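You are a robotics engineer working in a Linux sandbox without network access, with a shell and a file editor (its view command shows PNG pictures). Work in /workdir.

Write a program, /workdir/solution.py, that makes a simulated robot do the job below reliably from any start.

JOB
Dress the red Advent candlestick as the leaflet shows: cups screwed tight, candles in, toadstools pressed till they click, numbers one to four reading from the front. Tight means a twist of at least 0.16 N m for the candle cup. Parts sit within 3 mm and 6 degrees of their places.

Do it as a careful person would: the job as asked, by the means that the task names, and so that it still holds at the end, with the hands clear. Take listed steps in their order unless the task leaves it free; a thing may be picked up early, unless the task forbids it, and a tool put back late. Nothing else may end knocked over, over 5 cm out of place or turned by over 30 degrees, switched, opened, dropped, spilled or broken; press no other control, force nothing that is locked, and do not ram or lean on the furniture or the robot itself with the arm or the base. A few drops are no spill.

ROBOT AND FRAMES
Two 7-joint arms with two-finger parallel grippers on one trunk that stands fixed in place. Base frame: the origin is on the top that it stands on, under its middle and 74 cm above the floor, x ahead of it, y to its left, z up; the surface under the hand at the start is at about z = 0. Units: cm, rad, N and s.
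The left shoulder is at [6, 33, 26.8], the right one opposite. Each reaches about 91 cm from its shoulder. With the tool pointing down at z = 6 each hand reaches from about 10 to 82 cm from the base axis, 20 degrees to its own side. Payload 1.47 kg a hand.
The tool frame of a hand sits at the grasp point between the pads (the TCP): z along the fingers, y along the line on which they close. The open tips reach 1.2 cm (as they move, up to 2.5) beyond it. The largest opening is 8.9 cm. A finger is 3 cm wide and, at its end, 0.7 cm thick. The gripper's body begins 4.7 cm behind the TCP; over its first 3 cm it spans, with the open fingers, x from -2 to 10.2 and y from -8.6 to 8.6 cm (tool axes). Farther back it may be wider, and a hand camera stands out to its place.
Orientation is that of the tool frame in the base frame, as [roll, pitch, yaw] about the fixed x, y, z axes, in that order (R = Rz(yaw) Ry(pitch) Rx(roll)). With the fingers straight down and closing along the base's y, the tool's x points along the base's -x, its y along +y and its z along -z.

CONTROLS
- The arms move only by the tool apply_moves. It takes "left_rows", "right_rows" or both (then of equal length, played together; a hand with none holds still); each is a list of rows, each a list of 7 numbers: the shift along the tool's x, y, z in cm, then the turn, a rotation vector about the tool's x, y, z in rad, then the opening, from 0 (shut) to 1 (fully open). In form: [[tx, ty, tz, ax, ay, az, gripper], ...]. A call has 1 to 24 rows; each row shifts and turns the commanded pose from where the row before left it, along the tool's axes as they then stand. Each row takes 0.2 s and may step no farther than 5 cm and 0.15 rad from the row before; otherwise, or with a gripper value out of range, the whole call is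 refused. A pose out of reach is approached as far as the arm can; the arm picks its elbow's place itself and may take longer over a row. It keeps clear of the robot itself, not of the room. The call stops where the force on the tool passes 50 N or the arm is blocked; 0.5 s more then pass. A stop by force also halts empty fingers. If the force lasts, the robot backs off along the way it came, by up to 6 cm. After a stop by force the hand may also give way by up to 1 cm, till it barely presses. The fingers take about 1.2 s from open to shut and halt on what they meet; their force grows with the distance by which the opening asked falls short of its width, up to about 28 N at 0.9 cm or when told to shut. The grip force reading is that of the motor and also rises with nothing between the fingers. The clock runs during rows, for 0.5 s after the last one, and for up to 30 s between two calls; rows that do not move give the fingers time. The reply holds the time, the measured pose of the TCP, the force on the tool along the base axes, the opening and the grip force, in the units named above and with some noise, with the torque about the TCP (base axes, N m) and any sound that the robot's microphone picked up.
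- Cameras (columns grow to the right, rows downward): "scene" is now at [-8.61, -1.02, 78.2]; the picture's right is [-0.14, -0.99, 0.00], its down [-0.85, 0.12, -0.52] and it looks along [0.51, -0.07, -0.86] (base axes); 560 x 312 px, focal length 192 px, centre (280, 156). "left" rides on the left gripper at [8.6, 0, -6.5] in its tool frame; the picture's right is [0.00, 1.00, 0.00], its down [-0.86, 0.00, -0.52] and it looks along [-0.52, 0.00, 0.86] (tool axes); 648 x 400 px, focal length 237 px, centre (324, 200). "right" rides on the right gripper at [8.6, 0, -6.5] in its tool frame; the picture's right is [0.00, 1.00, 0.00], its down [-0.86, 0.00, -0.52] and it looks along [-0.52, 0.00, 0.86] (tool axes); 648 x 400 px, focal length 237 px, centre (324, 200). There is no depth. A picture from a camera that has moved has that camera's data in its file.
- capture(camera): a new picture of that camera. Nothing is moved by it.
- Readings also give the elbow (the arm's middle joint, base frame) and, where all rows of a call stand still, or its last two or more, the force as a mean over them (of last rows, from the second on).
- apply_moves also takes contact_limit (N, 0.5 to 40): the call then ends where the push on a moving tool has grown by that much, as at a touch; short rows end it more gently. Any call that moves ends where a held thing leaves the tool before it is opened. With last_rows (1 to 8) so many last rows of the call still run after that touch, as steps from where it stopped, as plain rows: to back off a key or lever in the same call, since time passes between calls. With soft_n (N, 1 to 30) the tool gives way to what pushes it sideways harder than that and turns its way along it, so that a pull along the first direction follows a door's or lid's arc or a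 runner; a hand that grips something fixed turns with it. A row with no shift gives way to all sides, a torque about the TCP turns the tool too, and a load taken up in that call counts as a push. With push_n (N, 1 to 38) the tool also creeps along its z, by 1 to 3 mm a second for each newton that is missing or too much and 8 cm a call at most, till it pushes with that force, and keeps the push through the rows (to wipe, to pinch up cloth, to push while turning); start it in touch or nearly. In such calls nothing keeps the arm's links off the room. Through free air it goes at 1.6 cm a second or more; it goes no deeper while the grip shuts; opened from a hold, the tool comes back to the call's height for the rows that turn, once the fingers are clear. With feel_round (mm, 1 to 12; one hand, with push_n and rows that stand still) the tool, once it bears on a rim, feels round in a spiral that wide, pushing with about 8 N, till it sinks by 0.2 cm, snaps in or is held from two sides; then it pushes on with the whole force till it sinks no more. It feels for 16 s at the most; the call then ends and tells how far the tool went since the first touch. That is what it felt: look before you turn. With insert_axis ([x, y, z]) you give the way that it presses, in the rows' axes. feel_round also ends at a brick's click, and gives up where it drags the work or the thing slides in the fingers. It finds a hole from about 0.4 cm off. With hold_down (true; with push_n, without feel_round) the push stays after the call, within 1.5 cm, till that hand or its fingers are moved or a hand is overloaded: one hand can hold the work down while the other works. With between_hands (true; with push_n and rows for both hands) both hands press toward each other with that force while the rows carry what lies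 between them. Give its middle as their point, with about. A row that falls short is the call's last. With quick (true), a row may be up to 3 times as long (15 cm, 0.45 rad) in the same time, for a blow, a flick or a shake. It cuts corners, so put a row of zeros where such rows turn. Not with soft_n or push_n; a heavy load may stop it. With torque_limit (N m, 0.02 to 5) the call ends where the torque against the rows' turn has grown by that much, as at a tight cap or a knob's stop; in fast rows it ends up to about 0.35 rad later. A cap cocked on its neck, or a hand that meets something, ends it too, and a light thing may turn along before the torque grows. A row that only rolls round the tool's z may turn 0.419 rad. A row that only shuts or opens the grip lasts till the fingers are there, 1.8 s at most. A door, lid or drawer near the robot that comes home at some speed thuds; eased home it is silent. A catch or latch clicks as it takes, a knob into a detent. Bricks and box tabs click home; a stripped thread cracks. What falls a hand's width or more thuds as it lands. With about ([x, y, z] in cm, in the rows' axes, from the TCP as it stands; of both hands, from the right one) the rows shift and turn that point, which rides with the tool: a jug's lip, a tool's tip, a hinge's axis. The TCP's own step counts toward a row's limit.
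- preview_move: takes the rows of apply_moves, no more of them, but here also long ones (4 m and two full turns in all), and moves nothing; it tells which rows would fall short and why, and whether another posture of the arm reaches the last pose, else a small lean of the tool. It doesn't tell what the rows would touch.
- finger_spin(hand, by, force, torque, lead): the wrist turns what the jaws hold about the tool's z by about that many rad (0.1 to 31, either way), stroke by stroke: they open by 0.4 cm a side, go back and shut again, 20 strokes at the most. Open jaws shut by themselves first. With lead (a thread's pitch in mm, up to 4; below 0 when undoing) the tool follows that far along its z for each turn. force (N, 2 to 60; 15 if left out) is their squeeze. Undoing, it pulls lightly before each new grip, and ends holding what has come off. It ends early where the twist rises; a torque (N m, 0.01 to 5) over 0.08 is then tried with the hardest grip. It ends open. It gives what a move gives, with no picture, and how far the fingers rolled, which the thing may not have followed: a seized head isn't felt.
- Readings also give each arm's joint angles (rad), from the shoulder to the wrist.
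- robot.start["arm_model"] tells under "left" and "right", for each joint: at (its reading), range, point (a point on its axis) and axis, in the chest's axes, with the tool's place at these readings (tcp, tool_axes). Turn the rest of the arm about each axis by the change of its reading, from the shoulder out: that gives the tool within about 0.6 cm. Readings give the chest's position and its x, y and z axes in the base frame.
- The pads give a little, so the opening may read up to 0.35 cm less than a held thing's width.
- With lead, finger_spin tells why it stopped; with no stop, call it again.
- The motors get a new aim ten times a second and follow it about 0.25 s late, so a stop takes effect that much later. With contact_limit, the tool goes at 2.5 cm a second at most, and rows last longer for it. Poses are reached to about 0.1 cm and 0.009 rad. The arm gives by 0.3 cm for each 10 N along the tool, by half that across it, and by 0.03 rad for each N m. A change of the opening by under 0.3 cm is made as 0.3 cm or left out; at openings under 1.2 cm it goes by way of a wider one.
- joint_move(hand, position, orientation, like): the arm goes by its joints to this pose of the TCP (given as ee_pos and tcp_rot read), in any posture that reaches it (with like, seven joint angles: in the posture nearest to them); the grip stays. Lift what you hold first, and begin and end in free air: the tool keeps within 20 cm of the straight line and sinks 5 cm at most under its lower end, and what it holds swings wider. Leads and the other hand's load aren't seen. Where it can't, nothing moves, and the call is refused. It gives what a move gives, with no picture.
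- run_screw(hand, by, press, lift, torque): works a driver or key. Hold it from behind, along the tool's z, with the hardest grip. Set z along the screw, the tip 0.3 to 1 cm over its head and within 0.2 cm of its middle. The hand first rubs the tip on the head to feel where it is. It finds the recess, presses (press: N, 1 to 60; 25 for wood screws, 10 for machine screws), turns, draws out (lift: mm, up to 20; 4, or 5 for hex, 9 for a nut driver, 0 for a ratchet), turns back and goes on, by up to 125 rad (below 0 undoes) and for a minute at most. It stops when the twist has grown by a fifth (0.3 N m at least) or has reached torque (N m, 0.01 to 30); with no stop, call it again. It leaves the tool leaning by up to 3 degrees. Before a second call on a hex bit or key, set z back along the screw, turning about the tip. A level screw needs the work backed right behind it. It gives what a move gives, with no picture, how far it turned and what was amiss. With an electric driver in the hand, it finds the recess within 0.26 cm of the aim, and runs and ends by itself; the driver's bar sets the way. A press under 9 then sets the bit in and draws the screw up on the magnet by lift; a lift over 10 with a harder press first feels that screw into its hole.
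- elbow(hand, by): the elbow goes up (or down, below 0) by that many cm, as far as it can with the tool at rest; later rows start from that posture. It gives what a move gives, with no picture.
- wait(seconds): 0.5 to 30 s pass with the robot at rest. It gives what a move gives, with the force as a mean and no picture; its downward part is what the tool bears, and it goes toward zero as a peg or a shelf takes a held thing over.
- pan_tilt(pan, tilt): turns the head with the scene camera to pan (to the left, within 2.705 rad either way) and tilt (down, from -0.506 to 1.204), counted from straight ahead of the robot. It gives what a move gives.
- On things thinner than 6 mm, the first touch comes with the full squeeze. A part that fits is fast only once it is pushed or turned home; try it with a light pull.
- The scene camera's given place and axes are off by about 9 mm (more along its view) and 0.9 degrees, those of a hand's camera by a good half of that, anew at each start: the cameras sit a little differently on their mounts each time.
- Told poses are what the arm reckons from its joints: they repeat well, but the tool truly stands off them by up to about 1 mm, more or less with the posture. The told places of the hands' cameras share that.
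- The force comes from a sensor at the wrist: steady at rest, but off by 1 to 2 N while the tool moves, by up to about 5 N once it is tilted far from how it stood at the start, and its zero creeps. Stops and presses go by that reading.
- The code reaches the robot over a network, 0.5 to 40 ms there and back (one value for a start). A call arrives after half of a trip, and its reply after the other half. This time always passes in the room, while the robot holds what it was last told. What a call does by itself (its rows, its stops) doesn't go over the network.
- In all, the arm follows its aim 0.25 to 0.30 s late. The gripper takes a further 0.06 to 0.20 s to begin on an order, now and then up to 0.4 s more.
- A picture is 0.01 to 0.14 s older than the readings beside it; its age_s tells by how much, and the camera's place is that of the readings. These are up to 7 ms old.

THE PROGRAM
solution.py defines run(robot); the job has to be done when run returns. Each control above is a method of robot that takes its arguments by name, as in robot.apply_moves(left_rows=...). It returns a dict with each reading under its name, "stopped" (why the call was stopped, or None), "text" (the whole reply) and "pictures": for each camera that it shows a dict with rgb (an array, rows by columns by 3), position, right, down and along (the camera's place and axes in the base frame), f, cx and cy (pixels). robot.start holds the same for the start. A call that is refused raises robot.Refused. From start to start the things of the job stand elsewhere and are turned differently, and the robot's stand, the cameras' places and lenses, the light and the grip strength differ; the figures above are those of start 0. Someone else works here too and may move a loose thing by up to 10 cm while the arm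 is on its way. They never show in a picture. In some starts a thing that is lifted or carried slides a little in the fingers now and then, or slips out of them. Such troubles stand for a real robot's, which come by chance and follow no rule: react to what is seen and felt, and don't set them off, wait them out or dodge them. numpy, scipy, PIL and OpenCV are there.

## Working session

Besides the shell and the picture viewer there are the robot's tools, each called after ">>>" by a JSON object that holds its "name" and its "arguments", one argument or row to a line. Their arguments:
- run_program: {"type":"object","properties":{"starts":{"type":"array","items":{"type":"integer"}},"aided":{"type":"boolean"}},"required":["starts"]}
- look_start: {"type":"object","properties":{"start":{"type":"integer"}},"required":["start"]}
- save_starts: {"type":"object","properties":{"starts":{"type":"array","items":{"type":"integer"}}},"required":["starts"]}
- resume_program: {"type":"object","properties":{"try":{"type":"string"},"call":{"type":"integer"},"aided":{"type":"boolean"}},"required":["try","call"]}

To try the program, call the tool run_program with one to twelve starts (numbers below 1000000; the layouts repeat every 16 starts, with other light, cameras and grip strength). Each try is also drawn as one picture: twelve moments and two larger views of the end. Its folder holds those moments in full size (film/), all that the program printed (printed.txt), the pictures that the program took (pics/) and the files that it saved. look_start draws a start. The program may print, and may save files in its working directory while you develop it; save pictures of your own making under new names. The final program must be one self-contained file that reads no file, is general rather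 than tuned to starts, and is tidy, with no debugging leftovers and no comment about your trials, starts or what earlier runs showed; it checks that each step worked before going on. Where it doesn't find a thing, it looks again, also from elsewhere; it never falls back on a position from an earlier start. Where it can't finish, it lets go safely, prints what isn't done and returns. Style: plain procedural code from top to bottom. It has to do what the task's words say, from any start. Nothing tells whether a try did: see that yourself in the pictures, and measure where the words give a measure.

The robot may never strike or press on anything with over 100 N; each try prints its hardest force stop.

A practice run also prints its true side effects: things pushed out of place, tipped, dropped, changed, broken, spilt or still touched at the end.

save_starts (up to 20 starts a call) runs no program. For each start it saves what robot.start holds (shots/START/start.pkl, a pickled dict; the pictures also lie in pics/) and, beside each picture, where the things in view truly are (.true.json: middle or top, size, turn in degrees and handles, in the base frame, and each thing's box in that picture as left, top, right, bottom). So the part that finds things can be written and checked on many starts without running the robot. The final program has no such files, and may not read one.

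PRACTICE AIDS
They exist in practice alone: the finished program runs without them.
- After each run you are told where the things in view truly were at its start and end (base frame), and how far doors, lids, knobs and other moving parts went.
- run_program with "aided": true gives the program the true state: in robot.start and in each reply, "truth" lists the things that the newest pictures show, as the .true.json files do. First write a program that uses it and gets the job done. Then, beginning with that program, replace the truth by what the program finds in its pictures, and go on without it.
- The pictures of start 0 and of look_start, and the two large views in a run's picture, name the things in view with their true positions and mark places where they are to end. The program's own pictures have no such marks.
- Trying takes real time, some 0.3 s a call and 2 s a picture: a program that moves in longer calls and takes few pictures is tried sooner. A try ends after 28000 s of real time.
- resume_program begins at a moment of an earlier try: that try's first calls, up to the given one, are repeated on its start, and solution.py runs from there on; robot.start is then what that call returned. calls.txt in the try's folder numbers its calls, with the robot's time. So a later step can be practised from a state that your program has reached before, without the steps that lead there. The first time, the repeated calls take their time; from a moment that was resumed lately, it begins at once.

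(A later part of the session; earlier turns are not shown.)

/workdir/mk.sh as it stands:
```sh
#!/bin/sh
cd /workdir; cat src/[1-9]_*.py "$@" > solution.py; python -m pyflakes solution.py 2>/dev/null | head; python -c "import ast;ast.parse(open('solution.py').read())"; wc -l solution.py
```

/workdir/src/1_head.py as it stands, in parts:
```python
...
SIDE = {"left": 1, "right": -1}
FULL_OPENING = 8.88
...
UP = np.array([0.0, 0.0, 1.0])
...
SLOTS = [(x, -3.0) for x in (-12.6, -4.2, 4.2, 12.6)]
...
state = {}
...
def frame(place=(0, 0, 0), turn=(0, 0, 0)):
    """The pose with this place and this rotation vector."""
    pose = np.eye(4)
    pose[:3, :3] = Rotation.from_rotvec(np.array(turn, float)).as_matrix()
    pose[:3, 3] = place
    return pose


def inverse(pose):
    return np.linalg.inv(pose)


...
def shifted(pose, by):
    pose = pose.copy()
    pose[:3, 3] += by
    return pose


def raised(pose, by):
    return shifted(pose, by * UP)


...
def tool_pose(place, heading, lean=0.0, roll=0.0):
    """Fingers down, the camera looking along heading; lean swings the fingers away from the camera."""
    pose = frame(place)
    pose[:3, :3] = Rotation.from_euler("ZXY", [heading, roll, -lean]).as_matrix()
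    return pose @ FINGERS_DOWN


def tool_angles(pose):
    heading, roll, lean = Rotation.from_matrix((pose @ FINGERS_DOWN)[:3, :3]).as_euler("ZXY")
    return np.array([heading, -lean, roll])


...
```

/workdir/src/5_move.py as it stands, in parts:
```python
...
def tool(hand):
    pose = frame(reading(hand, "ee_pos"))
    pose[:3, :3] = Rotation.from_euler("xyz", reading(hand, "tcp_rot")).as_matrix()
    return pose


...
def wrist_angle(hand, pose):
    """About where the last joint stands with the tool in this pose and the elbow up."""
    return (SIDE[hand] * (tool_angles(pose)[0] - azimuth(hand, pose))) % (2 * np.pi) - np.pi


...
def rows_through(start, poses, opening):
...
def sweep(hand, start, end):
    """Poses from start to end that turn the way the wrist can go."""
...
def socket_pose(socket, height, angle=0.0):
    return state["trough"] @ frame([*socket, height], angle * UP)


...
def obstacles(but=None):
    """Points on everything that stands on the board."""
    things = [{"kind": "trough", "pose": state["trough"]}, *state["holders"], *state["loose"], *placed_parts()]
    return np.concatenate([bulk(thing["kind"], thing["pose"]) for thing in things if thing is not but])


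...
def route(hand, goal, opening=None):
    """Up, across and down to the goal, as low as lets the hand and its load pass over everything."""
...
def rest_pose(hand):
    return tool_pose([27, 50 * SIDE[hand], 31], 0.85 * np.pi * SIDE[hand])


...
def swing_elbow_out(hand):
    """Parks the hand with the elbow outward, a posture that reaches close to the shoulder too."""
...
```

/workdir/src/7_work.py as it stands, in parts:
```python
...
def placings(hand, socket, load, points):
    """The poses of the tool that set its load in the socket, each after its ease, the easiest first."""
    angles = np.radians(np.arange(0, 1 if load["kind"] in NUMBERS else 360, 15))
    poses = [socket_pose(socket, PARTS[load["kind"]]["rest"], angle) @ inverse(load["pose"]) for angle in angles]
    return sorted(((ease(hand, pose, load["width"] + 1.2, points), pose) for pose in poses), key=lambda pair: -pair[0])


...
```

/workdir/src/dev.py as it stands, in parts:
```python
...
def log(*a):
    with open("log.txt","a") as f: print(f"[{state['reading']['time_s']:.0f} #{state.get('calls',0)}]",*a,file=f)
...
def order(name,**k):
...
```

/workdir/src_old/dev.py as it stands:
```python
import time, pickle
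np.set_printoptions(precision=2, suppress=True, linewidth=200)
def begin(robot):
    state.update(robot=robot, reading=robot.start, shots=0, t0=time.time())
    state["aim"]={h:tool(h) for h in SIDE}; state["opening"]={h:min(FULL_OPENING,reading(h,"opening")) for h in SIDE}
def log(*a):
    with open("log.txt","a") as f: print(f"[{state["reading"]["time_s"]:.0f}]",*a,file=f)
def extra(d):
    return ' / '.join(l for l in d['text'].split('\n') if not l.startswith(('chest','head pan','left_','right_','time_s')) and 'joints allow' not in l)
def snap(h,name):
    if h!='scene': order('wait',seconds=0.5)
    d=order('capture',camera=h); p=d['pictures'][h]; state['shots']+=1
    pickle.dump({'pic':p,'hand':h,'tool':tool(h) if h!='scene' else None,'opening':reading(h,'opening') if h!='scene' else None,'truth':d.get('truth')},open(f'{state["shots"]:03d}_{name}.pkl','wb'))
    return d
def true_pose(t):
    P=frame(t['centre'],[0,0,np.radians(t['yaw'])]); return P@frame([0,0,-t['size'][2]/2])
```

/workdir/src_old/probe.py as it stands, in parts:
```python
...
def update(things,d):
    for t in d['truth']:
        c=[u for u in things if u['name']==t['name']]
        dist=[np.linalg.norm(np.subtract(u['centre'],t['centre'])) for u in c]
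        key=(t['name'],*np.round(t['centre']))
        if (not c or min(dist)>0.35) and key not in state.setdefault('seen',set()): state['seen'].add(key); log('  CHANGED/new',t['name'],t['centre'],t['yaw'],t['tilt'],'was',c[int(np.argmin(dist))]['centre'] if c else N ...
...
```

```bash
cd /workdir; grep -v "preview" runs/016_start36/log.txt | awk '/toadstool \(-8.4/{f=1} f' | cut -c1-215 | grep -v "fitted pick\|approach\|insert -> True\|sits -> True" | head -90
```

```text
[786 #250] fit_part ===== toadstool (-8.4, -1.2)
[806 #264]    pick -> True right op 2.85 angles [-165.   -0.   -0.] [-0.04  0.    4.37]
[810 #268]    track_trough -> True shot 31 [37.06  1.58  4.05] [-176.47   -0.67    0.31]
[810 #268]    track_load -> [-0.04  0.02  4.38] toadstool m=0.57 [37.08  1.51  6.07] tilt=0.4 T: toadstool d=[ 0.13 -0.02  0.01] tilt=1 yaw=-101.0
[814 #270]    lower -> -0.04 off [-0.02 -0.08] F [-0.6, -0.4, 0.5] [-176.   -1.    0.]
[818 #273]    lower -> 0.30 off [ 0.   -0.01] F [-0.2, -0.5, 0.0] [-176.   -1.    0.]
[818 #273]    feel_for -> True
[820 #274]        apply_ r {'contact_limit': 10} [37.06  1.62  7.75] F [-0.1 -0.9  0.6] op 2.85 q7 1.428 stopped in row 9 (right hand): CONTACT
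[823 #275]        apply_ r {'contact_limit': 17} [37.09  1.64  7.26] F [-0.2 -0.3  0.9] op 2.85 q7 1.431 heard: snap / stopped in row 12 (right hand): CONTACT
[828 #279]    track_trough -> True shot 32 [37.02  1.6   4.06] [-176.49   -0.72    0.08]
[828 #279]      fitted stands_in shot 32 toadstool m=0.66 [37.    1.58  2.8 ] tilt=0.8 T: toadstool d=[0.13 0.01 0.08] tilt=1 yaw=-101.0 moved [-0.03 -0.02  0.09] [-8.37 -1.18 -1.26]
[828 #279]    press_home -> True
[828 #279] fit_part ===== toadstool (0.0, -1.2)
[843 #290]    pick -> True right op 2.94 angles [180.   0.  -0.] [ 0.05 -0.    4.29]
[847 #294]    track_trough -> True shot 34 [28.68  1.03  3.99] [-176.45   -0.67    0.26]
[847 #294]    track_load -> [ 0.05 -0.    4.38] toadstool m=0.68 [28.56  1.08  5.87] tilt=0.7 T: toadstool d=[ 0.07  0.03 -0.09] tilt=1 yaw=-87.0
[854 #299]    lower -> -0.03 off [ 0.04 -0.04] F [-0.1, -0.3, 0.2] [-177.   -0.    0.]
[858 #302]    lower -> 0.27 off [-0.01 -0.02] F [0.1, -0.2, 0.8] [-177.   -0.    1.]
[858 #302]    feel_for -> True
[860 #303]        apply_ r {'contact_limit': 10} [28.7  1.1  7.7] F [ 0.6  2.3 -1.5] op 2.94 q7 1.276 stopped in row 8 (right hand): CONTACT
[862 #304]        apply_ r {'contact_limit': 17} [28.8   1.22  7.56] F [ 1.4  2.2 -0.5] op 2.94 q7 1.286 stopped in row 8 (right hand): CONTACT
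[866 #305]        apply_ r {'contact_limit': 24} [28.88  1.28  6.51] F [-0.6 -0.4  1.6] op 2.94 q7 1.33 stopped in row 18 (right hand): CONTACT
[868 #306]        apply_ r {'contact_limit': 31} [28.9   1.3   6.49] F [-0.9 -1.1  2. ] op 2.94 q7 1.36 stopped in row 9 (right hand): CONTACT
[871 #307]        apply_ r {'contact_limit': 37} [28.9   1.32  6.5 ] F [-0.9 -1.9  3.2] op 2.94 q7 1.361 stopped in row 10 (right hand): CONTACT
[875 #311]    track_trough -> True shot 35 [28.65  1.04  3.99] [-176.45   -0.63    0.33]
[875 #311]      fitted stands_in shot 35 toadstool m=0.43 [28.65  1.    2.76] tilt=0.7 T: toadstool d=[0.28 0.2  0.42] tilt=7 yaw=-86.0 moved [-0.01 -0.03 -0.03] [ 0.02 -1.17 -1.23]
[885 #316]        apply_ r {'contact_limit': 3} [28.57  1.08 10.61] F [-0.2 -0.4  0.7] op 0.0 q7 0.445 stopped in row 24 (right hand): CONTACT
[887 #317]        apply_ r {'push_n': 5} [28.59  1.07 10.6 ] F [-0.7 -0.5  4.9] op 0.0 q7 0.445 
[888 #318]        apply_ r {'push_n': 8} [28.62  1.09 10.6 ] F [-1.  -1.1  7.3] op 0.0 q7 0.445 
[889 #319]        apply_ r {'push_n': 11} [28.61  1.13 10.59] F [ 0.  -2.2 10.2] op 0.0 q7 0.447 
[891 #320]        apply_ r {'push_n': 14} [28.61  1.12 10.59] F [-1.  -2.2 14.4] op 0.0 q7 0.447 
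[892 #321]        apply_ r {'push_n': 17} [28.61  1.13 10.58] F [-1.2 -3.4 17. ] op 0.0 q7 0.447 
[893 #322]        apply_ r {'push_n': 20} [28.6   1.14 10.58] F [-1.8 -4.7 19.7] op 0.0 q7 0.447 
[895 #323]        apply_ r {'push_n': 23} [28.62  1.13 10.57] F [-1.9 -3.8 21.3] op 0.0 q7 0.447 
[896 #324]        apply_ r {'push_n': 26} [28.62  1.13 10.56] F [-1.3 -6.1 26.1] op 0.0 q7 0.449 
[897 #325]        apply_ r {'push_n': 29} [28.62  1.13 10.56] F [-1.6 -5.1 27.8] op 0.0 q7 0.447 
[899 #326]        apply_ r {'push_n': 32} [28.62  1.13 10.55] F [-2.1 -6.2 30.6] op 0.0 q7 0.447 
[900 #327]        apply_ r {'push_n': 35} [28.63  1.13 10.55] F [-2.6 -6.7 34.6] op 0.0 q7 0.447 
[901 #328]        apply_ r {'push_n': 38} [28.62  1.14 10.54] F [-1.7 -7.9 37.4] op 0.0 q7 0.449 
[903 #329]        apply_ r {'push_n': 38} [28.6   1.15 10.54] F [-1.9 -6.6 38.7] op 0.0 q7 0.449 
[904 #330]        apply_ r {} [28.53  0.78 10.22] F [-0.4 -0.5 13.5] op 0.0 q7 0.438 heard: snap
[905 #331]    press_home -> True
[905 #331] fit_part ===== toadstool (8.4, -1.2)
[909 #335]    pick -> False right op 8.03 angles [167.  -0.   0.] None
[926 #351]    find_parts -> missing [] ree0.42 two0.45 our0.40 one0.51 dle0.74 dle0.71 dle0.69 dle0.68 oolL0.59
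[946 #362]    pick -> True right op 1.55 angles [-97.  -0.  -0.] [ 1.45 -0.01  1.79]
[952 #365]        apply_ r {'contact_limit': 3} [ 43.63 -13.38   4.11] F [-0.1 -0.1  0. ] op 1.55 q7 0.869 stopped in row 18 (right hand): CONTACT
[956 #367]    put_down -> None
[972 #383]    find_parts -> missing [] ree0.42 two0.45 our0.40 one0.51 dle0.74 dle0.71 dle0.69 dle0.68 oolL0.64
[1000 #399]    pick -> True right op 2.88 angles [-154.  -55.    0.] [ 0.47 -0.    5.3 ]
[1006 #403]    track_trough -> True shot 47 [20.3   0.53  3.93] [-176.45   -0.63    0.03]
[1006 #403]    track_load -> [ 0.45 -0.01  5.23] toadstool m=0.72 [20.23  0.48  6.08] tilt=1.4 T: toadstool d=[ 0.09 -0.04 -0.1 ] tilt=1 yaw=168.0
[1010 #405]    lower -> -0.02 off [ 0.01 -0.02] F [-0.3, -0.6, 0.5] [-87.  17.   1.]
[1014 #408]    lower -> 0.26 off [-0.01 -0.02] F [0.1, 0.0, -0.4] [-87.  17.   1.]
[1014 #408]    feel_for -> True
[1016 #409]        apply_ r {'contact_limit': 10} [20.16  1.63  8.39] F [ 0.1  0.1 -0.2] op 2.88 q7 0.412 stopped in row 9 (right hand): CONTACT
[1019 #410]        apply_ r {'contact_limit': 17} [20.2   1.61  7.87] F [0.2 1.2 0.1] op 2.88 q7 0.412 heard: snap / stopped in row 13 (right hand): CONTACT
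[1024 #414]    track_trough -> True shot 48 [20.28  0.49  3.93] [-176.33   -0.65    0.03]
[1024 #414]      fitted stands_in shot 48 toadstool m=0.79 [20.3   0.54  2.78] tilt=0.8 T: toadstool d=[ 0.04 -0.04 -0.1 ] tilt=1 yaw=168.0 moved [0.   0.05 0.05] [ 8.39 -1.25 -1.15]
[1024 #414]    press_home -> True
[1024 #414] fit_part ===== number one (-12.6, -3.0)
[1040 #427]    pick -> True right op 0.59 angles [-90.   0.  -0.] [0.02 0.   4.84]
[1046 #431]    track_trough -> True shot 50 [41.13  3.68  4.09] [-176.38   -0.7     0.25]
[1054 #436]    lower -> 1.19 off [0.06 0.  ] F [-0.1, 0.1, 0.5] [-177.   -0.    0.]
[1059 #440]    track_trough -> True shot 51 [41.14  3.71  4.09] [-176.41   -0.74    0.27]
[1059 #440]      fitted stands_in shot 51 number one m=0.80 [41.2   3.66  2.92] tilt=0.9 T:r one sign d=[-0.06  0.02  0.03] tilt=1 yaw=-176.0 moved [ 0.05 -0.04  0.03] [-12.65  -2.95  -1.17]
[1059 #440] fit_part ===== number two (-4.2, -3.0)
[1080 #456]    pick -> True right op 0.59 angles [-90.  -0.  -0.] [-0.06 -0.    4.87]
[1085 #460]    track_trough -> True shot 53 [32.75  3.16  4.02] [-176.4    -0.62    0.45]
[1093 #465]    lower -> 0.16 off [-0.02 -0.01] F [-0.1, -0.3, -0.1] [-176.   -1.    1.]
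[1100 #468]    lower -> 0.04 off [-0.04  0.  ] F [0.2, -0.1, 0.6] [-176.   -1.    1.]
[1106 #471]    lower -> 1.19 off [ 0.02 -0.02] F [-0.3, -0.5, 0.6] [-176.   -1.    0.]
[1106 #471]    feel_for -> True
[1107 #472]        apply_ r {'contact_limit': 4} [32.77  3.2   7.66] F [ 0.  -0.1  0.4] op 0.59 q7 1.403 stopped in row 3 (right hand): CONTACT
[1112 #476]    track_trough -> True shot 54 [32.77  3.14  4.  ] [-176.39   -0.65    0.48]
[1112 #476]      fitted stands_in shot 54 number two m=0.78 [32.91  3.11  2.81] tilt=1.0 T:r two sign d=[-0.07  0.05  0.04] tilt=0 yaw=-177.0 moved [ 0.13 -0.02  0.02] [-4.33 -2.98 -1.18]
[1112 #476] fit_part ===== number three (4.2, -3.0)
[1134 #493]    pick -> True right op 0.59 angles [-90.  -0.   0.] [0.02 0.   4.84]
[1139 #497]    track_trough -> True shot 56 [24.38  2.6   3.98] [-176.41   -0.63    0.48]
[1144 #499]    lower -> 0.02 off [-0.01 -0.04] F [0.0, -0.2, 0.3] [-177.   -1.    0.]
[1152 #503]    lower -> -0.09 off [-0.01 -0.02] F [0.2, -0.2, 0.4] [-176.   -1.    0.]
[1160 #508]    lower -> 1.22 off [-0.01 -0.01] F [0.3, 0.0, 0.6] [-177.   -1.    0.]
[1160 #508]    feel_for -> True
[1161 #509]        apply_ r {'contact_limit': 4} [24.32  2.63  7.69] F [ 0.2 -0.4  0.7] op 0.59 q7 1.031 stopped in row 3 (right hand): CONTACT
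[1165 #513]    track_trough -> True shot 57 [24.42  2.59  3.96] [-176.41   -0.57    0.38]
[1165 #513]      fitted stands_in shot 57 number three m=0.67 [24.36  2.56  3.51] tilt=0.7 T:three sign d=[ 0.07  0.03 -0.76] tilt=0 yaw=-177.0 moved [-0.07 -0.02 -0.  ] [ 4.26 -2.98 -0.45]
[1165 #513] fit_part ===== number four (12.6, -3.0)
[1182 #524]    pick -> True right op 0.59 angles [-90.  -0.   0.] [-0.03 -0.    4.95]
[1187 #528]    track_trough -> True shot 59 [15.99  2.05  3.92] [-176.41   -0.61    0.48]
[1193 #530]    lower -> 1.19 off [ 0.05 -0.04] F [0.2, 0.1, 0.8] [-176.   -0.    0.]
```

View /workdir/runs/016_start36/film.png

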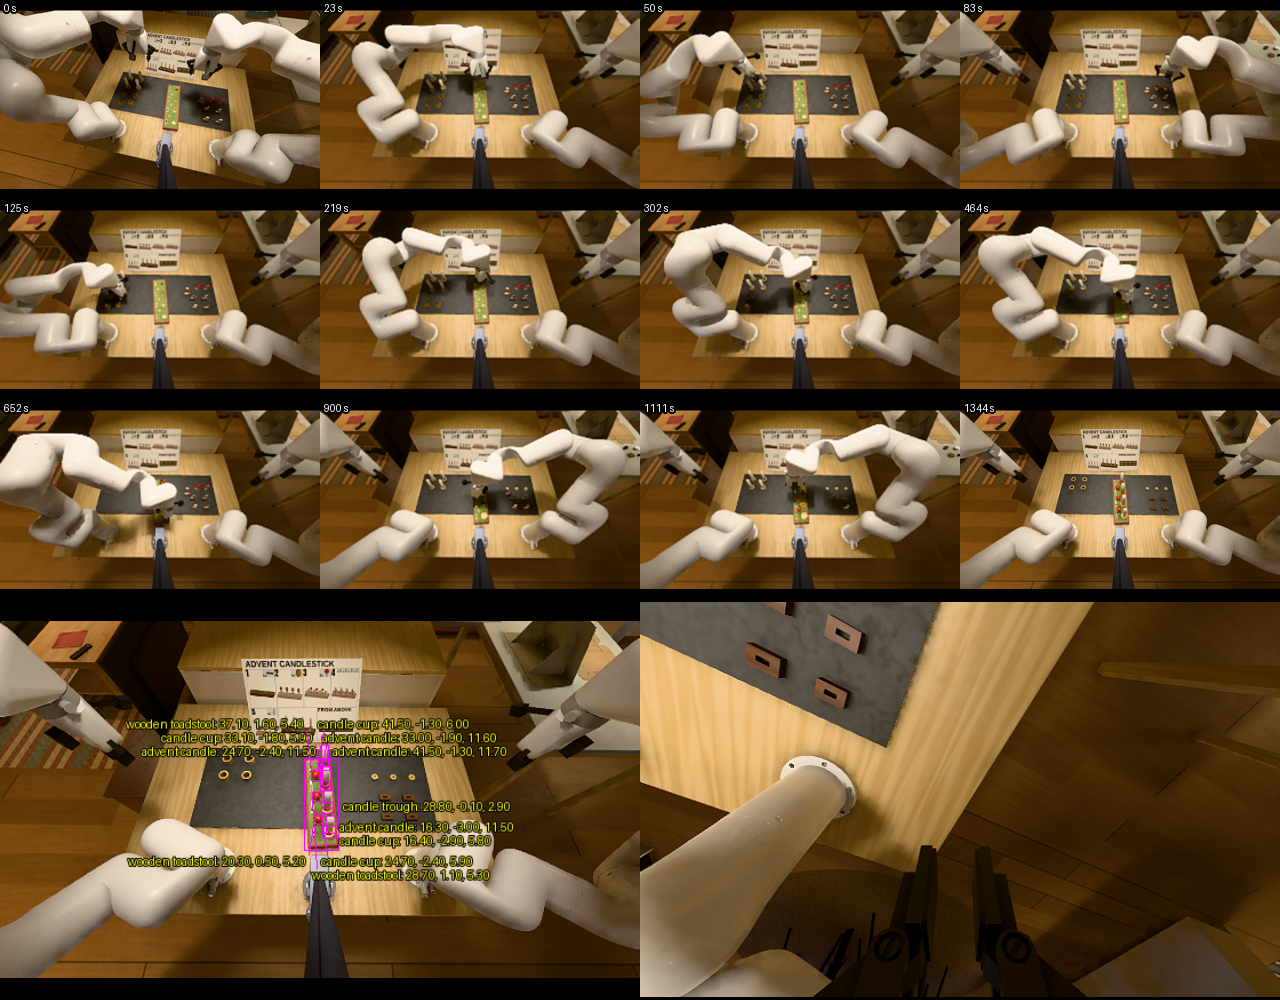

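```bash
cd /workdir; for s in 47 41; do grep -v "preview" runs/016_start$s/log.txt | awk '/number four \(/{f=1} f' | cut -c1-235 | grep -v "fitted pick\|insert -> True\|sits -> True" | head -16; done; grep -n "force" runs/016_start47/log.txt | cut -c1-300 | grep -v finger
```

```text
[1101 #497] fit_part ===== number four (12.6, -3.0)
[1109 #500]    approach -> right (1, True, 0.87, 0.6) [ 32.37 -22.49   1.37]
[1122 #509]    pick -> True right op 0.61 angles [90. -0.  0.] [-0.01 -0.    4.92]
[1127 #513]        joint_ r {} [ 26.98 -49.95  30.94] F [-0.2 -0.2  0. ] op 0.61 q7 -0.237 
[1127 #513]    swing_elbow_out -> None
[1127 #515]    insert -> False
[1136 #518]        apply_ r {'contact_limit': 3} [ 32.25 -22.49   6.21] F [ 0.  -0.2  0.4] op 0.61 q7 2.065 stopped in row 18 (right hand): CONTACT
[1140 #520]    put_down -> None
[1155 #536]    find_parts -> missing [] dle0.77 dle0.76 dle0.69 dle0.64 our0.38
[1163 #539]    approach -> right (1, True, 0.87, 0.6) [ 32.3  -22.54   1.32]
[1176 #548]    pick -> True right op 0.61 angles [89.  0.  0.] [-0.05 -0.    4.93]
[1181 #552]        joint_ r {} [ 26.96 -50.    31.  ] F [-0.2 -0.2 -0.2] op 0.61 q7 -0.237 
[1181 #552]    swing_elbow_out -> None
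[1181 #554]    insert -> False
[1189 #557]        apply_ r {'contact_limit': 3} [ 32.38 -22.53   7.36] F [-0.8 -0.4  0.1] op 0.61 q7 2.08 stopped in row 12 (right hand): CONTACT
[1192 #559]    put_down -> None
[1194 #592] fit_part ===== number four (12.6, -3.0)
[1203 #595]    approach -> right (1, True, 0.77, 0.6) [ 32.42 -20.34   1.26]
[1217 #605]    pick -> True right op 0.61 angles [91.  0.  0.] [0.03 0.   4.95]
[1222 #609]        joint_ r {} [ 26.95 -50.01  30.98] F [-0.1  0.1  0.4] op 0.61 q7 -0.248 
[1222 #609]    swing_elbow_out -> None
[1222 #611]    insert -> False
[1230 #614]        apply_ r {'contact_limit': 3} [ 32.65 -20.3    7.36] F [-0.2  0.1  1.6] op 0.61 q7 2.094 stopped in row 12 (right hand): CONTACT
[1233 #616]    put_down -> None
[1248 #632]    find_parts -> missing [] dle0.79 dle0.76 dle0.71 dle0.66 our0.38
[1256 #635]    approach -> right (1, True, 0.78, 0.6) [ 32.43 -20.35   1.23]
[1269 #644]    pick -> True right op 0.61 angles [91.  0.  0.] [ 0.06 -0.    4.96]
[1274 #648]        joint_ r {} [ 26.98 -49.98  30.97] F [0.  0.4 0.6] op 0.61 q7 -0.239 
[1274 #648]    swing_elbow_out -> None
[1274 #650]    insert -> False
[1281 #653]        apply_ r {'contact_limit': 3} [ 32.49 -20.19   7.36] F [-0.2  0.   0.7] op 0.61 q7 2.07 stopped in row 13 (right hand): CONTACT
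[1285 #655]    put_down -> None
137:[880 #355]        apply_ r {} [15.49  1.72  9.97] F [ 0.3 -1.1  2.1] op 0.0 q7 0.482 heard: snap / stopped in row 3 (right hand): the force on the tool passed its limit at 56 N (the readings are from after the stop)
```

```bash
cd /workdir; cat > src/x_probe.py <<'EOF'
def run(robot):
    state.update(robot=robot, reading=robot.start, mount={name: np.eye(4) for name in (*SIDE, "scene")}, parked=set(),
                 load=None, loose=[], refuted=[], holders=[], placed=[], board=frame([100, 0, 0]), trough=frame([0, 0, -50]))
    state.update(aim={hand: tool(hand) for hand in SIDE}, opening={hand: FULL_OPENING for hand in SIDE})
    for hand in SIDE: swing_elbow_out(hand)
    for c,yaw in (([15.2,1.8,3.9],104),([26.7,6.2,4],152)):
        state['trough']=frame(c,np.radians(yaw)*UP)
        for hand in ('right','left'):
          for k in (2,3):
            for half in (0,np.pi):
                goal=tool_pose(socket_pose(SLOTS[k],3.7)[:3,3]+12*UP,np.radians(yaw)+half)
                poses=route(hand,raised(goal,4))+[goal]
                poses = poses[::-1][::len(poses) // 24 + 1][::-1]
                t=order("preview_move", **{hand + "_rows": rows_through(state["aim"][hand], poses, 1)})["text"]
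                log(hand,k,goal[:3,3],round(np.degrees(tool_angles(goal)[0])),'wrist %.2f'%wrist_angle(hand,goal),len(poses),t[:420])
EOF
sed -i 's/+12\*UP//' src/x_probe.py; ./mk.sh src/dev.py src/x_probe.py
```

```text
1372 solution.py
```

>>> {"name": "run_program", "arguments": {
  "starts": [47]
}}

```text
start 47: the program ran to its end; ended at 17 s after 21 calls; force stops 0; side effects: none; picture: runs/017_start47/film.png
truly, at the start (base frame, cm): candle trough middle [15.3, 1.8, 2.6], turned 105.0 degrees; advent candle middle [39.2, 28.7, 6.9], turned -89.0 degrees; advent candle middle [39.0, 37.2, 6.9], turned -89.0 degrees; advent candle middle [46.7, 28.8, 6.9], turned -89.0 degrees; advent candle middle [46.5, 37.3, 6.9], turned -89.0 degrees; number one sign middle [32.5, -31.0, 4.2], turned -89.0 degrees; number two sign middle [24.8, -22.6, 4.2], turned -89.0 degrees; number three sign middle [25.0, -31.1, 4.2], turned -89.0 degrees; number four sign middle [32.3, -22.5, 4.2], turned -89.0 degrees; candle cup middle [23.7, 28.4, 2.8], turned -89.0 degrees; candle cup middle [31.2, 28.5, 2.8], turned -89.0 degrees; candle cup middle [31.0, 37.0, 2.8], turned -89.0 degrees; wooden toadstool middle [40.7, -19.3, 3.6], turned -89.0 degrees; wooden toadstool middle [40.9, -26.3, 3.6], turned -89.0 degrees; wooden toadstool middle [41.0, -33.3, 3.6], turned -89.0 degrees; black craft board middle [36.8, 3.1, 1.6], turned -89.0 degrees
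truly, at the end (base frame, cm): candle trough middle [15.3, 1.8, 2.6], turned 105.0 degrees; advent candle middle [39.2, 28.7, 6.9], turned -89.0 degrees; advent candle middle [39.0, 37.2, 6.9], turned -89.0 degrees; advent candle middle [46.7, 28.8, 6.9], turned -89.0 degrees; advent candle middle [46.5, 37.3, 6.9], turned -89.0 degrees; number one sign middle [32.5, -31.0, 4.2], turned -89.0 degrees; number two sign middle [24.8, -22.6, 4.2], turned -89.0 degrees; number three sign middle [25.0, -31.1, 4.2], turned -89.0 degrees; number four sign middle [32.3, -22.5, 4.2], turned -89.0 degrees; candle cup middle [23.7, 28.4, 2.8], turned -89.0 degrees; candle cup middle [24.8, 38.8, 2.8], turned -29.0 degrees; candle cup middle [31.2, 28.5, 2.8], turned -89.0 degrees; candle cup middle [31.0, 37.0, 2.8], turned -89.0 degrees; wooden toadstool middle [40.7, -19.3, 3.6], turned -89.0 degrees; wooden toadstool middle [40.9, -26.3, 3.6], turned -89.0 degrees; wooden toadstool middle [41.0, -33.3, 3.6], turned -89.0 degrees
```

```bash
cd /workdir; cut -c1-520 runs/017_start47/log.txt | tail -17
```

```text
[16 #5]    swing_elbow_out -> None
[16 #6] right 2 [17.09  6.6   7.6 ] 104 wrist 2.62 16 every row is in reach
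[16 #7] right 2 [17.09  6.6   7.6 ] -76 wrist -0.52 15 every row is in reach
[16 #8] right 3 [15.06 14.75  7.6 ] 104 wrist 2.71 17 every row is in reach
[16 #9] right 3 [15.06 14.75  7.6 ] -76 wrist -0.43 17 every row is in reach
[16 #10] left 2 [17.09  6.6   7.6 ] 104 wrist -0.15 13 every row is in reach
[16 #11] left 2 [17.09  6.6   7.6 ] -76 wrist 2.99 20 every row is in reach
[16 #12] left 3 [15.06 14.75  7.6 ] 104 wrist -0.22 11 every row is in reach
[16 #13] left 3 [15.06 14.75  7.6 ] -76 wrist 2.92 20 left hand would fall short: row 12, 13, 14, 15, 16, 17, 18, 19 (row 12: the arm would meet the robot's body; short by 1.1 cm and 0.052 rad; another posture of the arm reaches the last pose)
[16 #14] right 2 [24.4  10.82  7.7 ] 152 wrist 1.66 16 every row is in reach
[16 #15] right 2 [24.4  10.82  7.7 ] -28 wrist -1.48 19 every row is in reach
[16 #16] right 3 [16.98 14.76  7.7 ] 152 wrist 1.83 17 every row is in reach
[16 #17] right 3 [16.98 14.76  7.7 ] -28 wrist -1.31 19 every row is in reach
[16 #18] left 2 [24.4  10.82  7.7 ] 152 wrist 0.39 11 every row is in reach
[16 #19] left 2 [24.4  10.82  7.7 ] -28 wrist -2.75 14 every row is in reach
[16 #20] left 3 [16.98 14.76  7.7 ] 152 wrist 0.54 11 every row is in reach
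[16 #21] left 3 [16.98 14.76  7.7 ] -28 wrist -2.60 14 every row is in reach
```

```bash
cd /workdir; cat > t19.py <<'EOF'
exec(open('off.py').read())
for run in ('016_start41','016_start47'):
    f=[f for f in sorted(glob.glob(f'runs/{run}/*pick*.pkl'))][-1]; v=load(f,True); h='right'
    part=[p for p in pickle.load(open(sorted(glob.glob(f'runs/{run}/*.pkl'))[-1],'rb'))['state']['loose']]
    print(f,[p['kind'] for p in state['loose']],len(state['placed']))
    g=v['tool']@frame([0,0,5]); sign=frame([*g[:2,3],1.14],np.radians(-89)*UP)
    state['load']={'kind':'number four','pose':inverse(g)@sign,'width':.6}
    state['reading']={'right_opening':.6,'right_joint angles':[0]*6+[-0.24]}; state['aim']={h:rest_pose(h)}
    P=placings(h,SLOTS[3],state['load'],obstacles()); print([(s,p[:3,3],np.degrees(tool_angles(p))) for s,p in P])
    r=route(h,raised(P[0][1],3.8)); print(np.array([[*p[:3,3],np.degrees(tool_angles(p)[0])] for p in r])[::2])
EOF
python t19.py
```

```text
runs/016_start41/089_pick_right.pkl ['candle', 'candle', 'candle', 'candle'] 10
[(np.float64(0.7602247849870668), array([16.87, 14.74,  7.67]), array([-27.9 ,   0.64,   0.36]))]
[[  26.44  -46.4    30.17 -146.05]
 [  25.31  -39.21   28.5  -132.15]
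 [  24.19  -32.02   26.83 -118.25]
 [  23.06  -24.82   25.16 -104.35]
 [  21.94  -17.63   23.49  -90.45]
 [  20.81  -10.43   21.82  -76.55]
 [  19.69   -3.24   20.15  -62.65]
 [  18.56    3.95   18.48  -48.75]
 [  17.44   11.15   16.81  -34.85]
 [  16.87   14.74   15.97  -27.9 ]
 [  16.87   14.74   11.47  -27.9 ]]
runs/016_start47/088_pick_right.pkl ['candle', 'candle', 'candle', 'candle'] 10
[(np.float64(0.9373443931637969), array([14.37, 14.7 ,  8.01]), array([-78.92,  -0.11,   5.92]))]
[[  26.21  -45.96   30.08 -148.37]
 [  24.63  -37.87   28.25 -139.11]
 [  23.05  -29.78   26.41 -129.85]
 [  21.47  -21.69   24.57 -120.59]
 [  19.89  -13.61   22.74 -111.33]
 [  18.31   -5.52   20.9  -102.07]
 [  16.73    2.57   19.06  -92.81]
 [  15.16   10.66   17.23  -83.55]
 [  14.37   14.7    16.31  -78.92]
 [  14.37   14.7    11.81  -78.92]]
```

```bash
cd /workdir; python - <<'EOF'
s=open('src/x_probe.py').read().split("    for c,yaw in")[0]
s+='''    hand='right'
    for g in (tool_pose([16.87,14.74,7.67],*np.radians([-27.9,.64,.36])),tool_pose([14.37,14.7,8.01],*np.radians([-78.9,-.11,5.92]))):
        for height in (12,16,22):
          for via in (None,[30,0,22]):
            o=raised(g,height-g[2,3])
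            across=sweep(hand,state['aim'][hand],o)
            if via: across=[shifted(p,[10*np.sin(np.pi*(k+1)/len(across)),0,0]) for k,p in enumerate(across)]
            poses=across+[o,raised(g,3.8),g]
            t=order("preview_move", **{hand + "_rows": rows_through(state["aim"][hand], poses, 1)})["text"]
            log(g[:3,3],height,via,len(poses),t[:420])
'''
open('src/x_probe.py','w').write(s)
EOF
./mk.sh src/dev.py src/x_probe.py
```

```text
1372 solution.py
```

>>> {"name": "resume_program", "arguments": {
  "try": "runs/017_start47",
  "call": 1,
  "aided": true
}}

```text
start 47: the program ran to its end; ended at 17 s after 16 calls; force stops 0; side effects: none; picture: runs/018_start47/film.png
truly, at the start (base frame, cm): candle trough middle [15.3, 1.8, 2.6], turned 105.0 degrees; advent candle middle [39.2, 28.7, 6.9], turned -89.0 degrees; advent candle middle [39.0, 37.2, 6.9], turned -89.0 degrees; advent candle middle [46.7, 28.8, 6.9], turned -89.0 degrees; advent candle middle [46.5, 37.3, 6.9], turned -89.0 degrees; number one sign middle [32.5, -31.0, 4.2], turned -89.0 degrees; number two sign middle [24.8, -22.6, 4.2], turned -89.0 degrees; number three sign middle [25.0, -31.1, 4.2], turned -89.0 degrees; number four sign middle [32.3, -22.5, 4.2], turned -89.0 degrees; candle cup middle [23.7, 28.4, 2.8], turned -89.0 degrees; candle cup middle [31.2, 28.5, 2.8], turned -89.0 degrees; candle cup middle [31.0, 37.0, 2.8], turned -89.0 degrees; wooden toadstool middle [40.7, -19.3, 3.6], turned -89.0 degrees; wooden toadstool middle [40.9, -26.3, 3.6], turned -89.0 degrees; wooden toadstool middle [41.0, -33.3, 3.6], turned -89.0 degrees; black craft board middle [36.8, 3.1, 1.6], turned -89.0 degrees
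truly, at the end (base frame, cm): candle trough middle [15.3, 1.8, 2.6], turned 105.0 degrees; advent candle middle [39.2, 28.7, 6.9], turned -89.0 degrees; advent candle middle [39.0, 37.2, 6.9], turned -89.0 degrees; advent candle middle [46.7, 28.8, 6.9], turned -89.0 degrees; advent candle middle [46.5, 37.3, 6.9], turned -89.0 degrees; number one sign middle [32.5, -31.0, 4.2], turned -89.0 degrees; number two sign middle [24.8, -22.6, 4.2], turned -89.0 degrees; number three sign middle [25.0, -31.1, 4.2], turned -89.0 degrees; number four sign middle [32.3, -22.5, 4.2], turned -89.0 degrees; candle cup middle [23.7, 28.4, 2.8], turned -89.0 degrees; candle cup middle [24.8, 38.8, 2.8], turned -29.0 degrees; candle cup middle [31.2, 28.5, 2.8], turned -89.0 degrees; candle cup middle [31.0, 37.0, 2.8], turned -89.0 degrees; wooden toadstool middle [40.7, -19.3, 3.6], turned -89.0 degrees; wooden toadstool middle [40.9, -26.3, 3.6], turned -89.0 degrees; wooden toadstool middle [41.0, -33.3, 3.6], turned -89.0 degrees
```

```bash
cd /workdir; cut -c1-400 runs/018_start47/log.txt | tail -12; python - <<'EOF'
import pickle
d=pickle.load(open('/workdir/shots/0/start.pkl','rb')) if __import__('os').path.exists('/workdir/shots/0/start.pkl') else None
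print(d and d['arm_model']['right'])
EOF
```

```text
[16 #5] [16.87 14.74  7.67] 12 None 21 every row is in reach
[16 #6] [16.87 14.74  7.67] 12 [30, 0, 22] 21 every row is in reach
[16 #7] [16.87 14.74  7.67] 16 None 21 every row is in reach
[16 #8] [16.87 14.74  7.67] 16 [30, 0, 22] 21 every row is in reach
[16 #9] [16.87 14.74  7.67] 22 None 21 every row is in reach
[16 #10] [16.87 14.74  7.67] 22 [30, 0, 22] 21 every row is in reach
[16 #11] [14.37 14.7   8.01] 12 None 19 every row is in reach
[16 #12] [14.37 14.7   8.01] 12 [30, 0, 22] 19 every row is in reach
[16 #13] [14.37 14.7   8.01] 16 None 19 every row is in reach
[16 #14] [14.37 14.7   8.01] 16 [30, 0, 22] 19 every row is in reach
[16 #15] [14.37 14.7   8.01] 22 None 19 every row is in reach
[16 #16] [14.37 14.7   8.01] 22 [30, 0, 22] 19 every row is in reach
{'at': [1.29451, -0.71297, -0.72588, 2.15129, -0.4496, 1.56451, -2.43526], 'range': [[-3.05433, 3.05433], [-2.02458, 2.05949], [-3.05433, 3.05433], [-0.05236, 3.15905], [-3.05433, 3.05433], [-1.65806, 3.10669], [-3.05433, 3.05433]], 'point': [[6.0, -33.0, 0.0], [6.0, -33.0, 0.0], [0.77, -51.44, 22.17], [4.93, -49.53, 24.73], [33.21, -29.84, 31.52], [33.21, -29.84, 31.52], [39.0, -24.91, 21.82]], 'axis': [[0.0, 0.0, 1.0], [-0.9621, 0.2728, 0.0], [-0.1785, -0.6293, 0.7564], [-0.5826, 0.6871, 0.4342], [0.7609, 0.6488, -0.0058], [-0.6488, 0.7609, -0.0005], [0.0007, -0.0001, -1.0]], 'slides': [False, False, False, False, False, False, False], 'tcp': [39.01, -24.91, 6.84], 'tool_axes': [[-1.0, 0.0002, -0.0007], [0.0002, 1.0, -0.0001], [0.0007, -0.0001, -1.0]]}
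```

```bash
cd /workdir; ls runs/016_start41/film | tail -5; python - <<'EOF'
import cv2,glob,numpy as np
ims=[cv2.imread(sorted(glob.glob(f'/workdir/runs/016_start{s}/film/*'))[k]) for s in (41,47) for k in (9,10)]
ims=[cv2.resize(i,(560,312)) for i in ims]
cv2.imwrite('/tmp/a.png',np.vstack([np.hstack(ims[:2]),np.hstack(ims[2:])]))
EOF
```

```text
07_720s.png
08_888s.png
09_1214s.png
10_1417s.png
11_1614s.png
```

View /tmp/a.png

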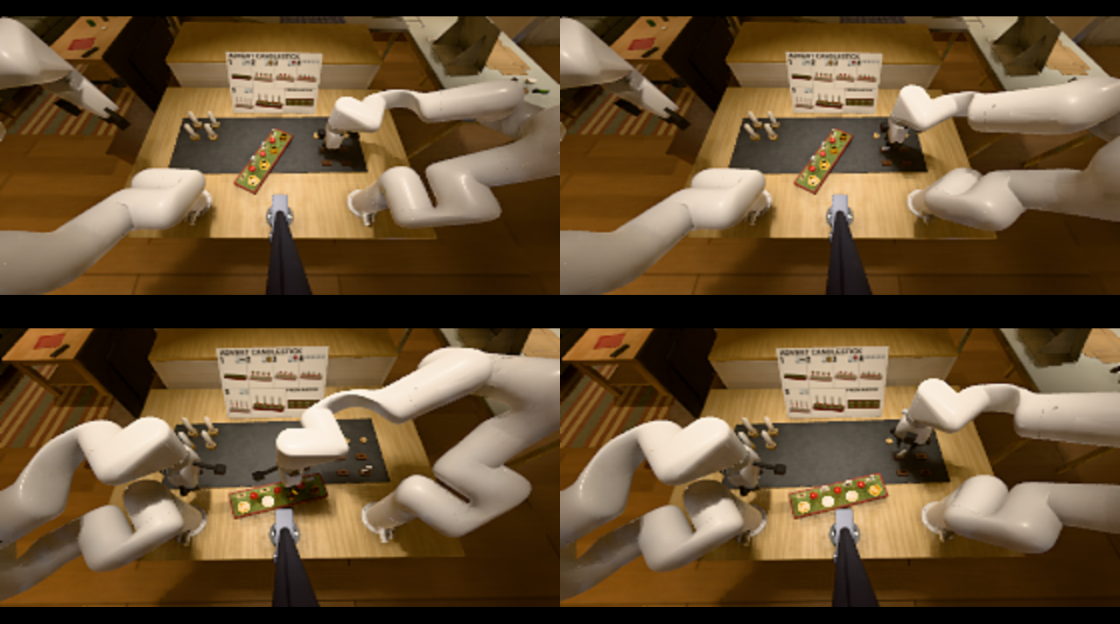

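```bash
cd /workdir && ls && ls src && wc -l src/*.py && cat ed.py mk.sh && cat src/1_head.py
```

```text
cal0.pkl
cals.pkl
crop.py
ed.py
fitp.txt
lib.py
main.py
mk.sh
mont.py
off.py
pics
pv.py
runs
shots
solution.py
src
src_old
start0
t1.py
t10.py
t11.py
t12.py
t13.py
t14.py
t15.py
t16.py
t17.py
t18.py
t19.py
t2.py
t3.py
t4.py
t5.py
t6.py
t7.py
t8.py
t9.py
t_ba.py
t_cal.py
t_cal2.py
t_fit.py
t_hov.py
t_lay.py
t_num.py
t_ov.py
t_prof.py
t_rect.py
v
1_head.py
2_shapes.py
3_see.py
4_spot.py
5_move.py
6_look.py
7_work.py
dev.py
x_probe.py
x_survey.py
  115 src/1_head.py
  141 src/2_shapes.py
  209 src/3_see.py
  130 src/4_spot.py
  223 src/5_move.py
  127 src/6_look.py
  350 src/7_work.py
   62 src/dev.py
   15 src/x_probe.py
   11 src/x_survey.py
 1383 total
def sub(f,a,b):
    f='/workdir/src/'+{1:'1_head',2:'2_shapes',3:'3_see',4:'4_spot',5:'5_move',6:'6_look',7:'7_work',0:'dev'}[f]+'.py'
    s=open(f).read(); assert s.count(a)==1,(f,a,s.count(a)); open(f,'w').write(s.replace(a,b))
def fn(f,name,text):
    import re
    f='/workdir/src/'+{1:'1_head',2:'2_shapes',3:'3_see',4:'4_spot',5:'5_move',6:'6_look',7:'7_work',0:'dev'}[f]+'.py'
    s=open(f).read(); m=re.search(r'^def '+name+r'\(.*?(?=\n\n\n\S|\Z)',s,re.S|re.M); assert m,name
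    end=m.end(); text=text.strip('\n')
    if not text: end+=3
    open(f,'w').write(s[:m.start()]+text+('\n' if m.end()==len(s) else '')+s[end:])
#!/bin/sh
cd /workdir; cat src/[1-9]_*.py "$@" > solution.py; python -m pyflakes solution.py 2>/dev/null | head; python -c "import ast;ast.parse(open('solution.py').read())"; wc -l solution.py
"""Dresses the Advent candlestick in the leaflet's order: cups, toadstools, numbers, candles.

Lengths are in cm, poses are 4 x 4 matrices in the base frame. A part's frame has its origin
in the middle of its lower end and z up its axis. The trough's frame lies in the middle of
its top, with x to the right and y to the back, as seen from its front.
Things are found by matching their outlines to the edges in the pictures.
"""
import cv2
import numpy as np
from scipy.ndimage import gaussian_filter1d
from scipy.optimize import linear_sum_assignment
from scipy.spatial.transform import Rotation

SIDE = {"left": 1, "right": -1}
FULL_OPENING = 8.88
ELBOW_OUT = [1.4, -0.6, -0.9, 2.3, -0.6, 1.3, 0.0]
UP = np.array([0.0, 0.0, 1.0])
FINGERS_DOWN = np.diag([-1.0, 1.0, -1.0, 1.0])

BOARD_TOP, BOARD_HALF = 0.94, np.array([17, 43])
TROUGH_HEIGHT, TROUGH_HALF = 3.16, np.array([17, 5])
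STUDS = [(x, 2.0) for x in (-12.6, -4.2, 4.2, 12.6)]
HOLES = [(x, -1.2) for x in (-8.4, 0.0, 8.4)]
SLOTS = [(x, -3.0) for x in (-12.6, -4.2, 4.2, 12.6)]
NUMBERS = ("number one", "number two", "number three", "number four")
JOBS = [*(("cup", s) for s in STUDS), *(("toadstool", h) for h in HOLES), *zip(NUMBERS, SLOTS),
        *(("candle", s) for s in STUDS)]
SEATED, TIGHT = 0.06, 0.24
NO_ROOM = -15

# A part stands "foot" above the board, hidden up to "holder", or lies at one of its "tilts". The fingers take it
# where it is "width" wide, their tips "tips" above its lower end; when it lies, at "waist", where it is "girth" wide.
# Above the trough's top, its lower end meets the socket at "mouth", is let go at "rest" and ends at "home".
PARTS = {
    "cup": dict(length=3.74, foot=0.0, holder=0.0, tilts=(102, 60), width=3.05, tips=1.85, waist=1.47, girth=4.0,
                mouth=1.1, rest=0.38, home=0.0),
    "toadstool": dict(length=5.05, foot=0.2, holder=1.38, tilts=(92, 73), width=2.95, tips=1.8, waist=3.6, girth=2.95,
                      mouth=0.0, rest=-1.2, home=-1.2),
    "candle": dict(length=11.93, foot=0.0, holder=1.7, tilts=(90,), width=2.2, tips=7.6, waist=7.0, girth=2.2,
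                   mouth=3.74, rest=1.58, home=1.58),
    **{number: dict(length=6.1, foot=0.2, holder=1.45, tilts=(90, -90), width=0.6, tips=2.4, waist=1.55, girth=3.0,
                    mouth=0.0, rest=-1.2, home=-1.2) for number in NUMBERS},
}

# Bounds on the logarithms of red over green and of green over blue, with the board taken for grey,
# and the share of a part that has to lie within them.
COLOURS = {"cup": ((-0.1, 0.6), (0.8, 9), 0.3), "toadstool": ((0.9, -9), (9, 9), 0.55),
           "candle": ((-0.3, -0.3), (0.3, 0.7), 0.4)}

state = {}


# ---------------------------------------------------------------- poses

def frame(place=(0, 0, 0), turn=(0, 0, 0)):
    """The pose with this place and this rotation vector."""
    pose = np.eye(4)
    pose[:3, :3] = Rotation.from_rotvec(np.array(turn, float)).as_matrix()
    pose[:3, 3] = place
    return pose


def inverse(pose):
    return np.linalg.inv(pose)


def carry(pose, points):
    return np.asarray(points, float) @ pose[:3, :3].T + pose[:3, 3]


def shifted(pose, by):
    pose = pose.copy()
    pose[:3, 3] += by
    return pose


def raised(pose, by):
    return shifted(pose, by * UP)


def turn_of(pose):
    return Rotation.from_matrix(pose[:3, :3]).as_rotvec()


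def bearing(v):
    return np.arctan2(v[1], v[0])


def unit(v):
    return v / (np.linalg.norm(v, axis=-1, keepdims=True) + 1e-12)


def upright(pose):
    return pose[2, 2] > 0.9


def tool_pose(place, heading, lean=0.0, roll=0.0):
    """Fingers down, the camera looking along heading; lean swings the fingers away from the camera."""
    pose = frame(place)
    pose[:3, :3] = Rotation.from_euler("ZXY", [heading, roll, -lean]).as_matrix()
    return pose @ FINGERS_DOWN


def tool_angles(pose):
    heading, roll, lean = Rotation.from_matrix((pose @ FINGERS_DOWN)[:3, :3]).as_euler("ZXY")
    return np.array([heading, -lean, roll])


def lattice(xs, ys, zs):
    return np.stack(np.meshgrid(xs, ys, zs), -1).reshape(-1, 3).astype(float)


def grid(reach, step):
    ticks = np.arange(-reach, reach + 0.001, step)
    return lattice(ticks, ticks, [0])
```

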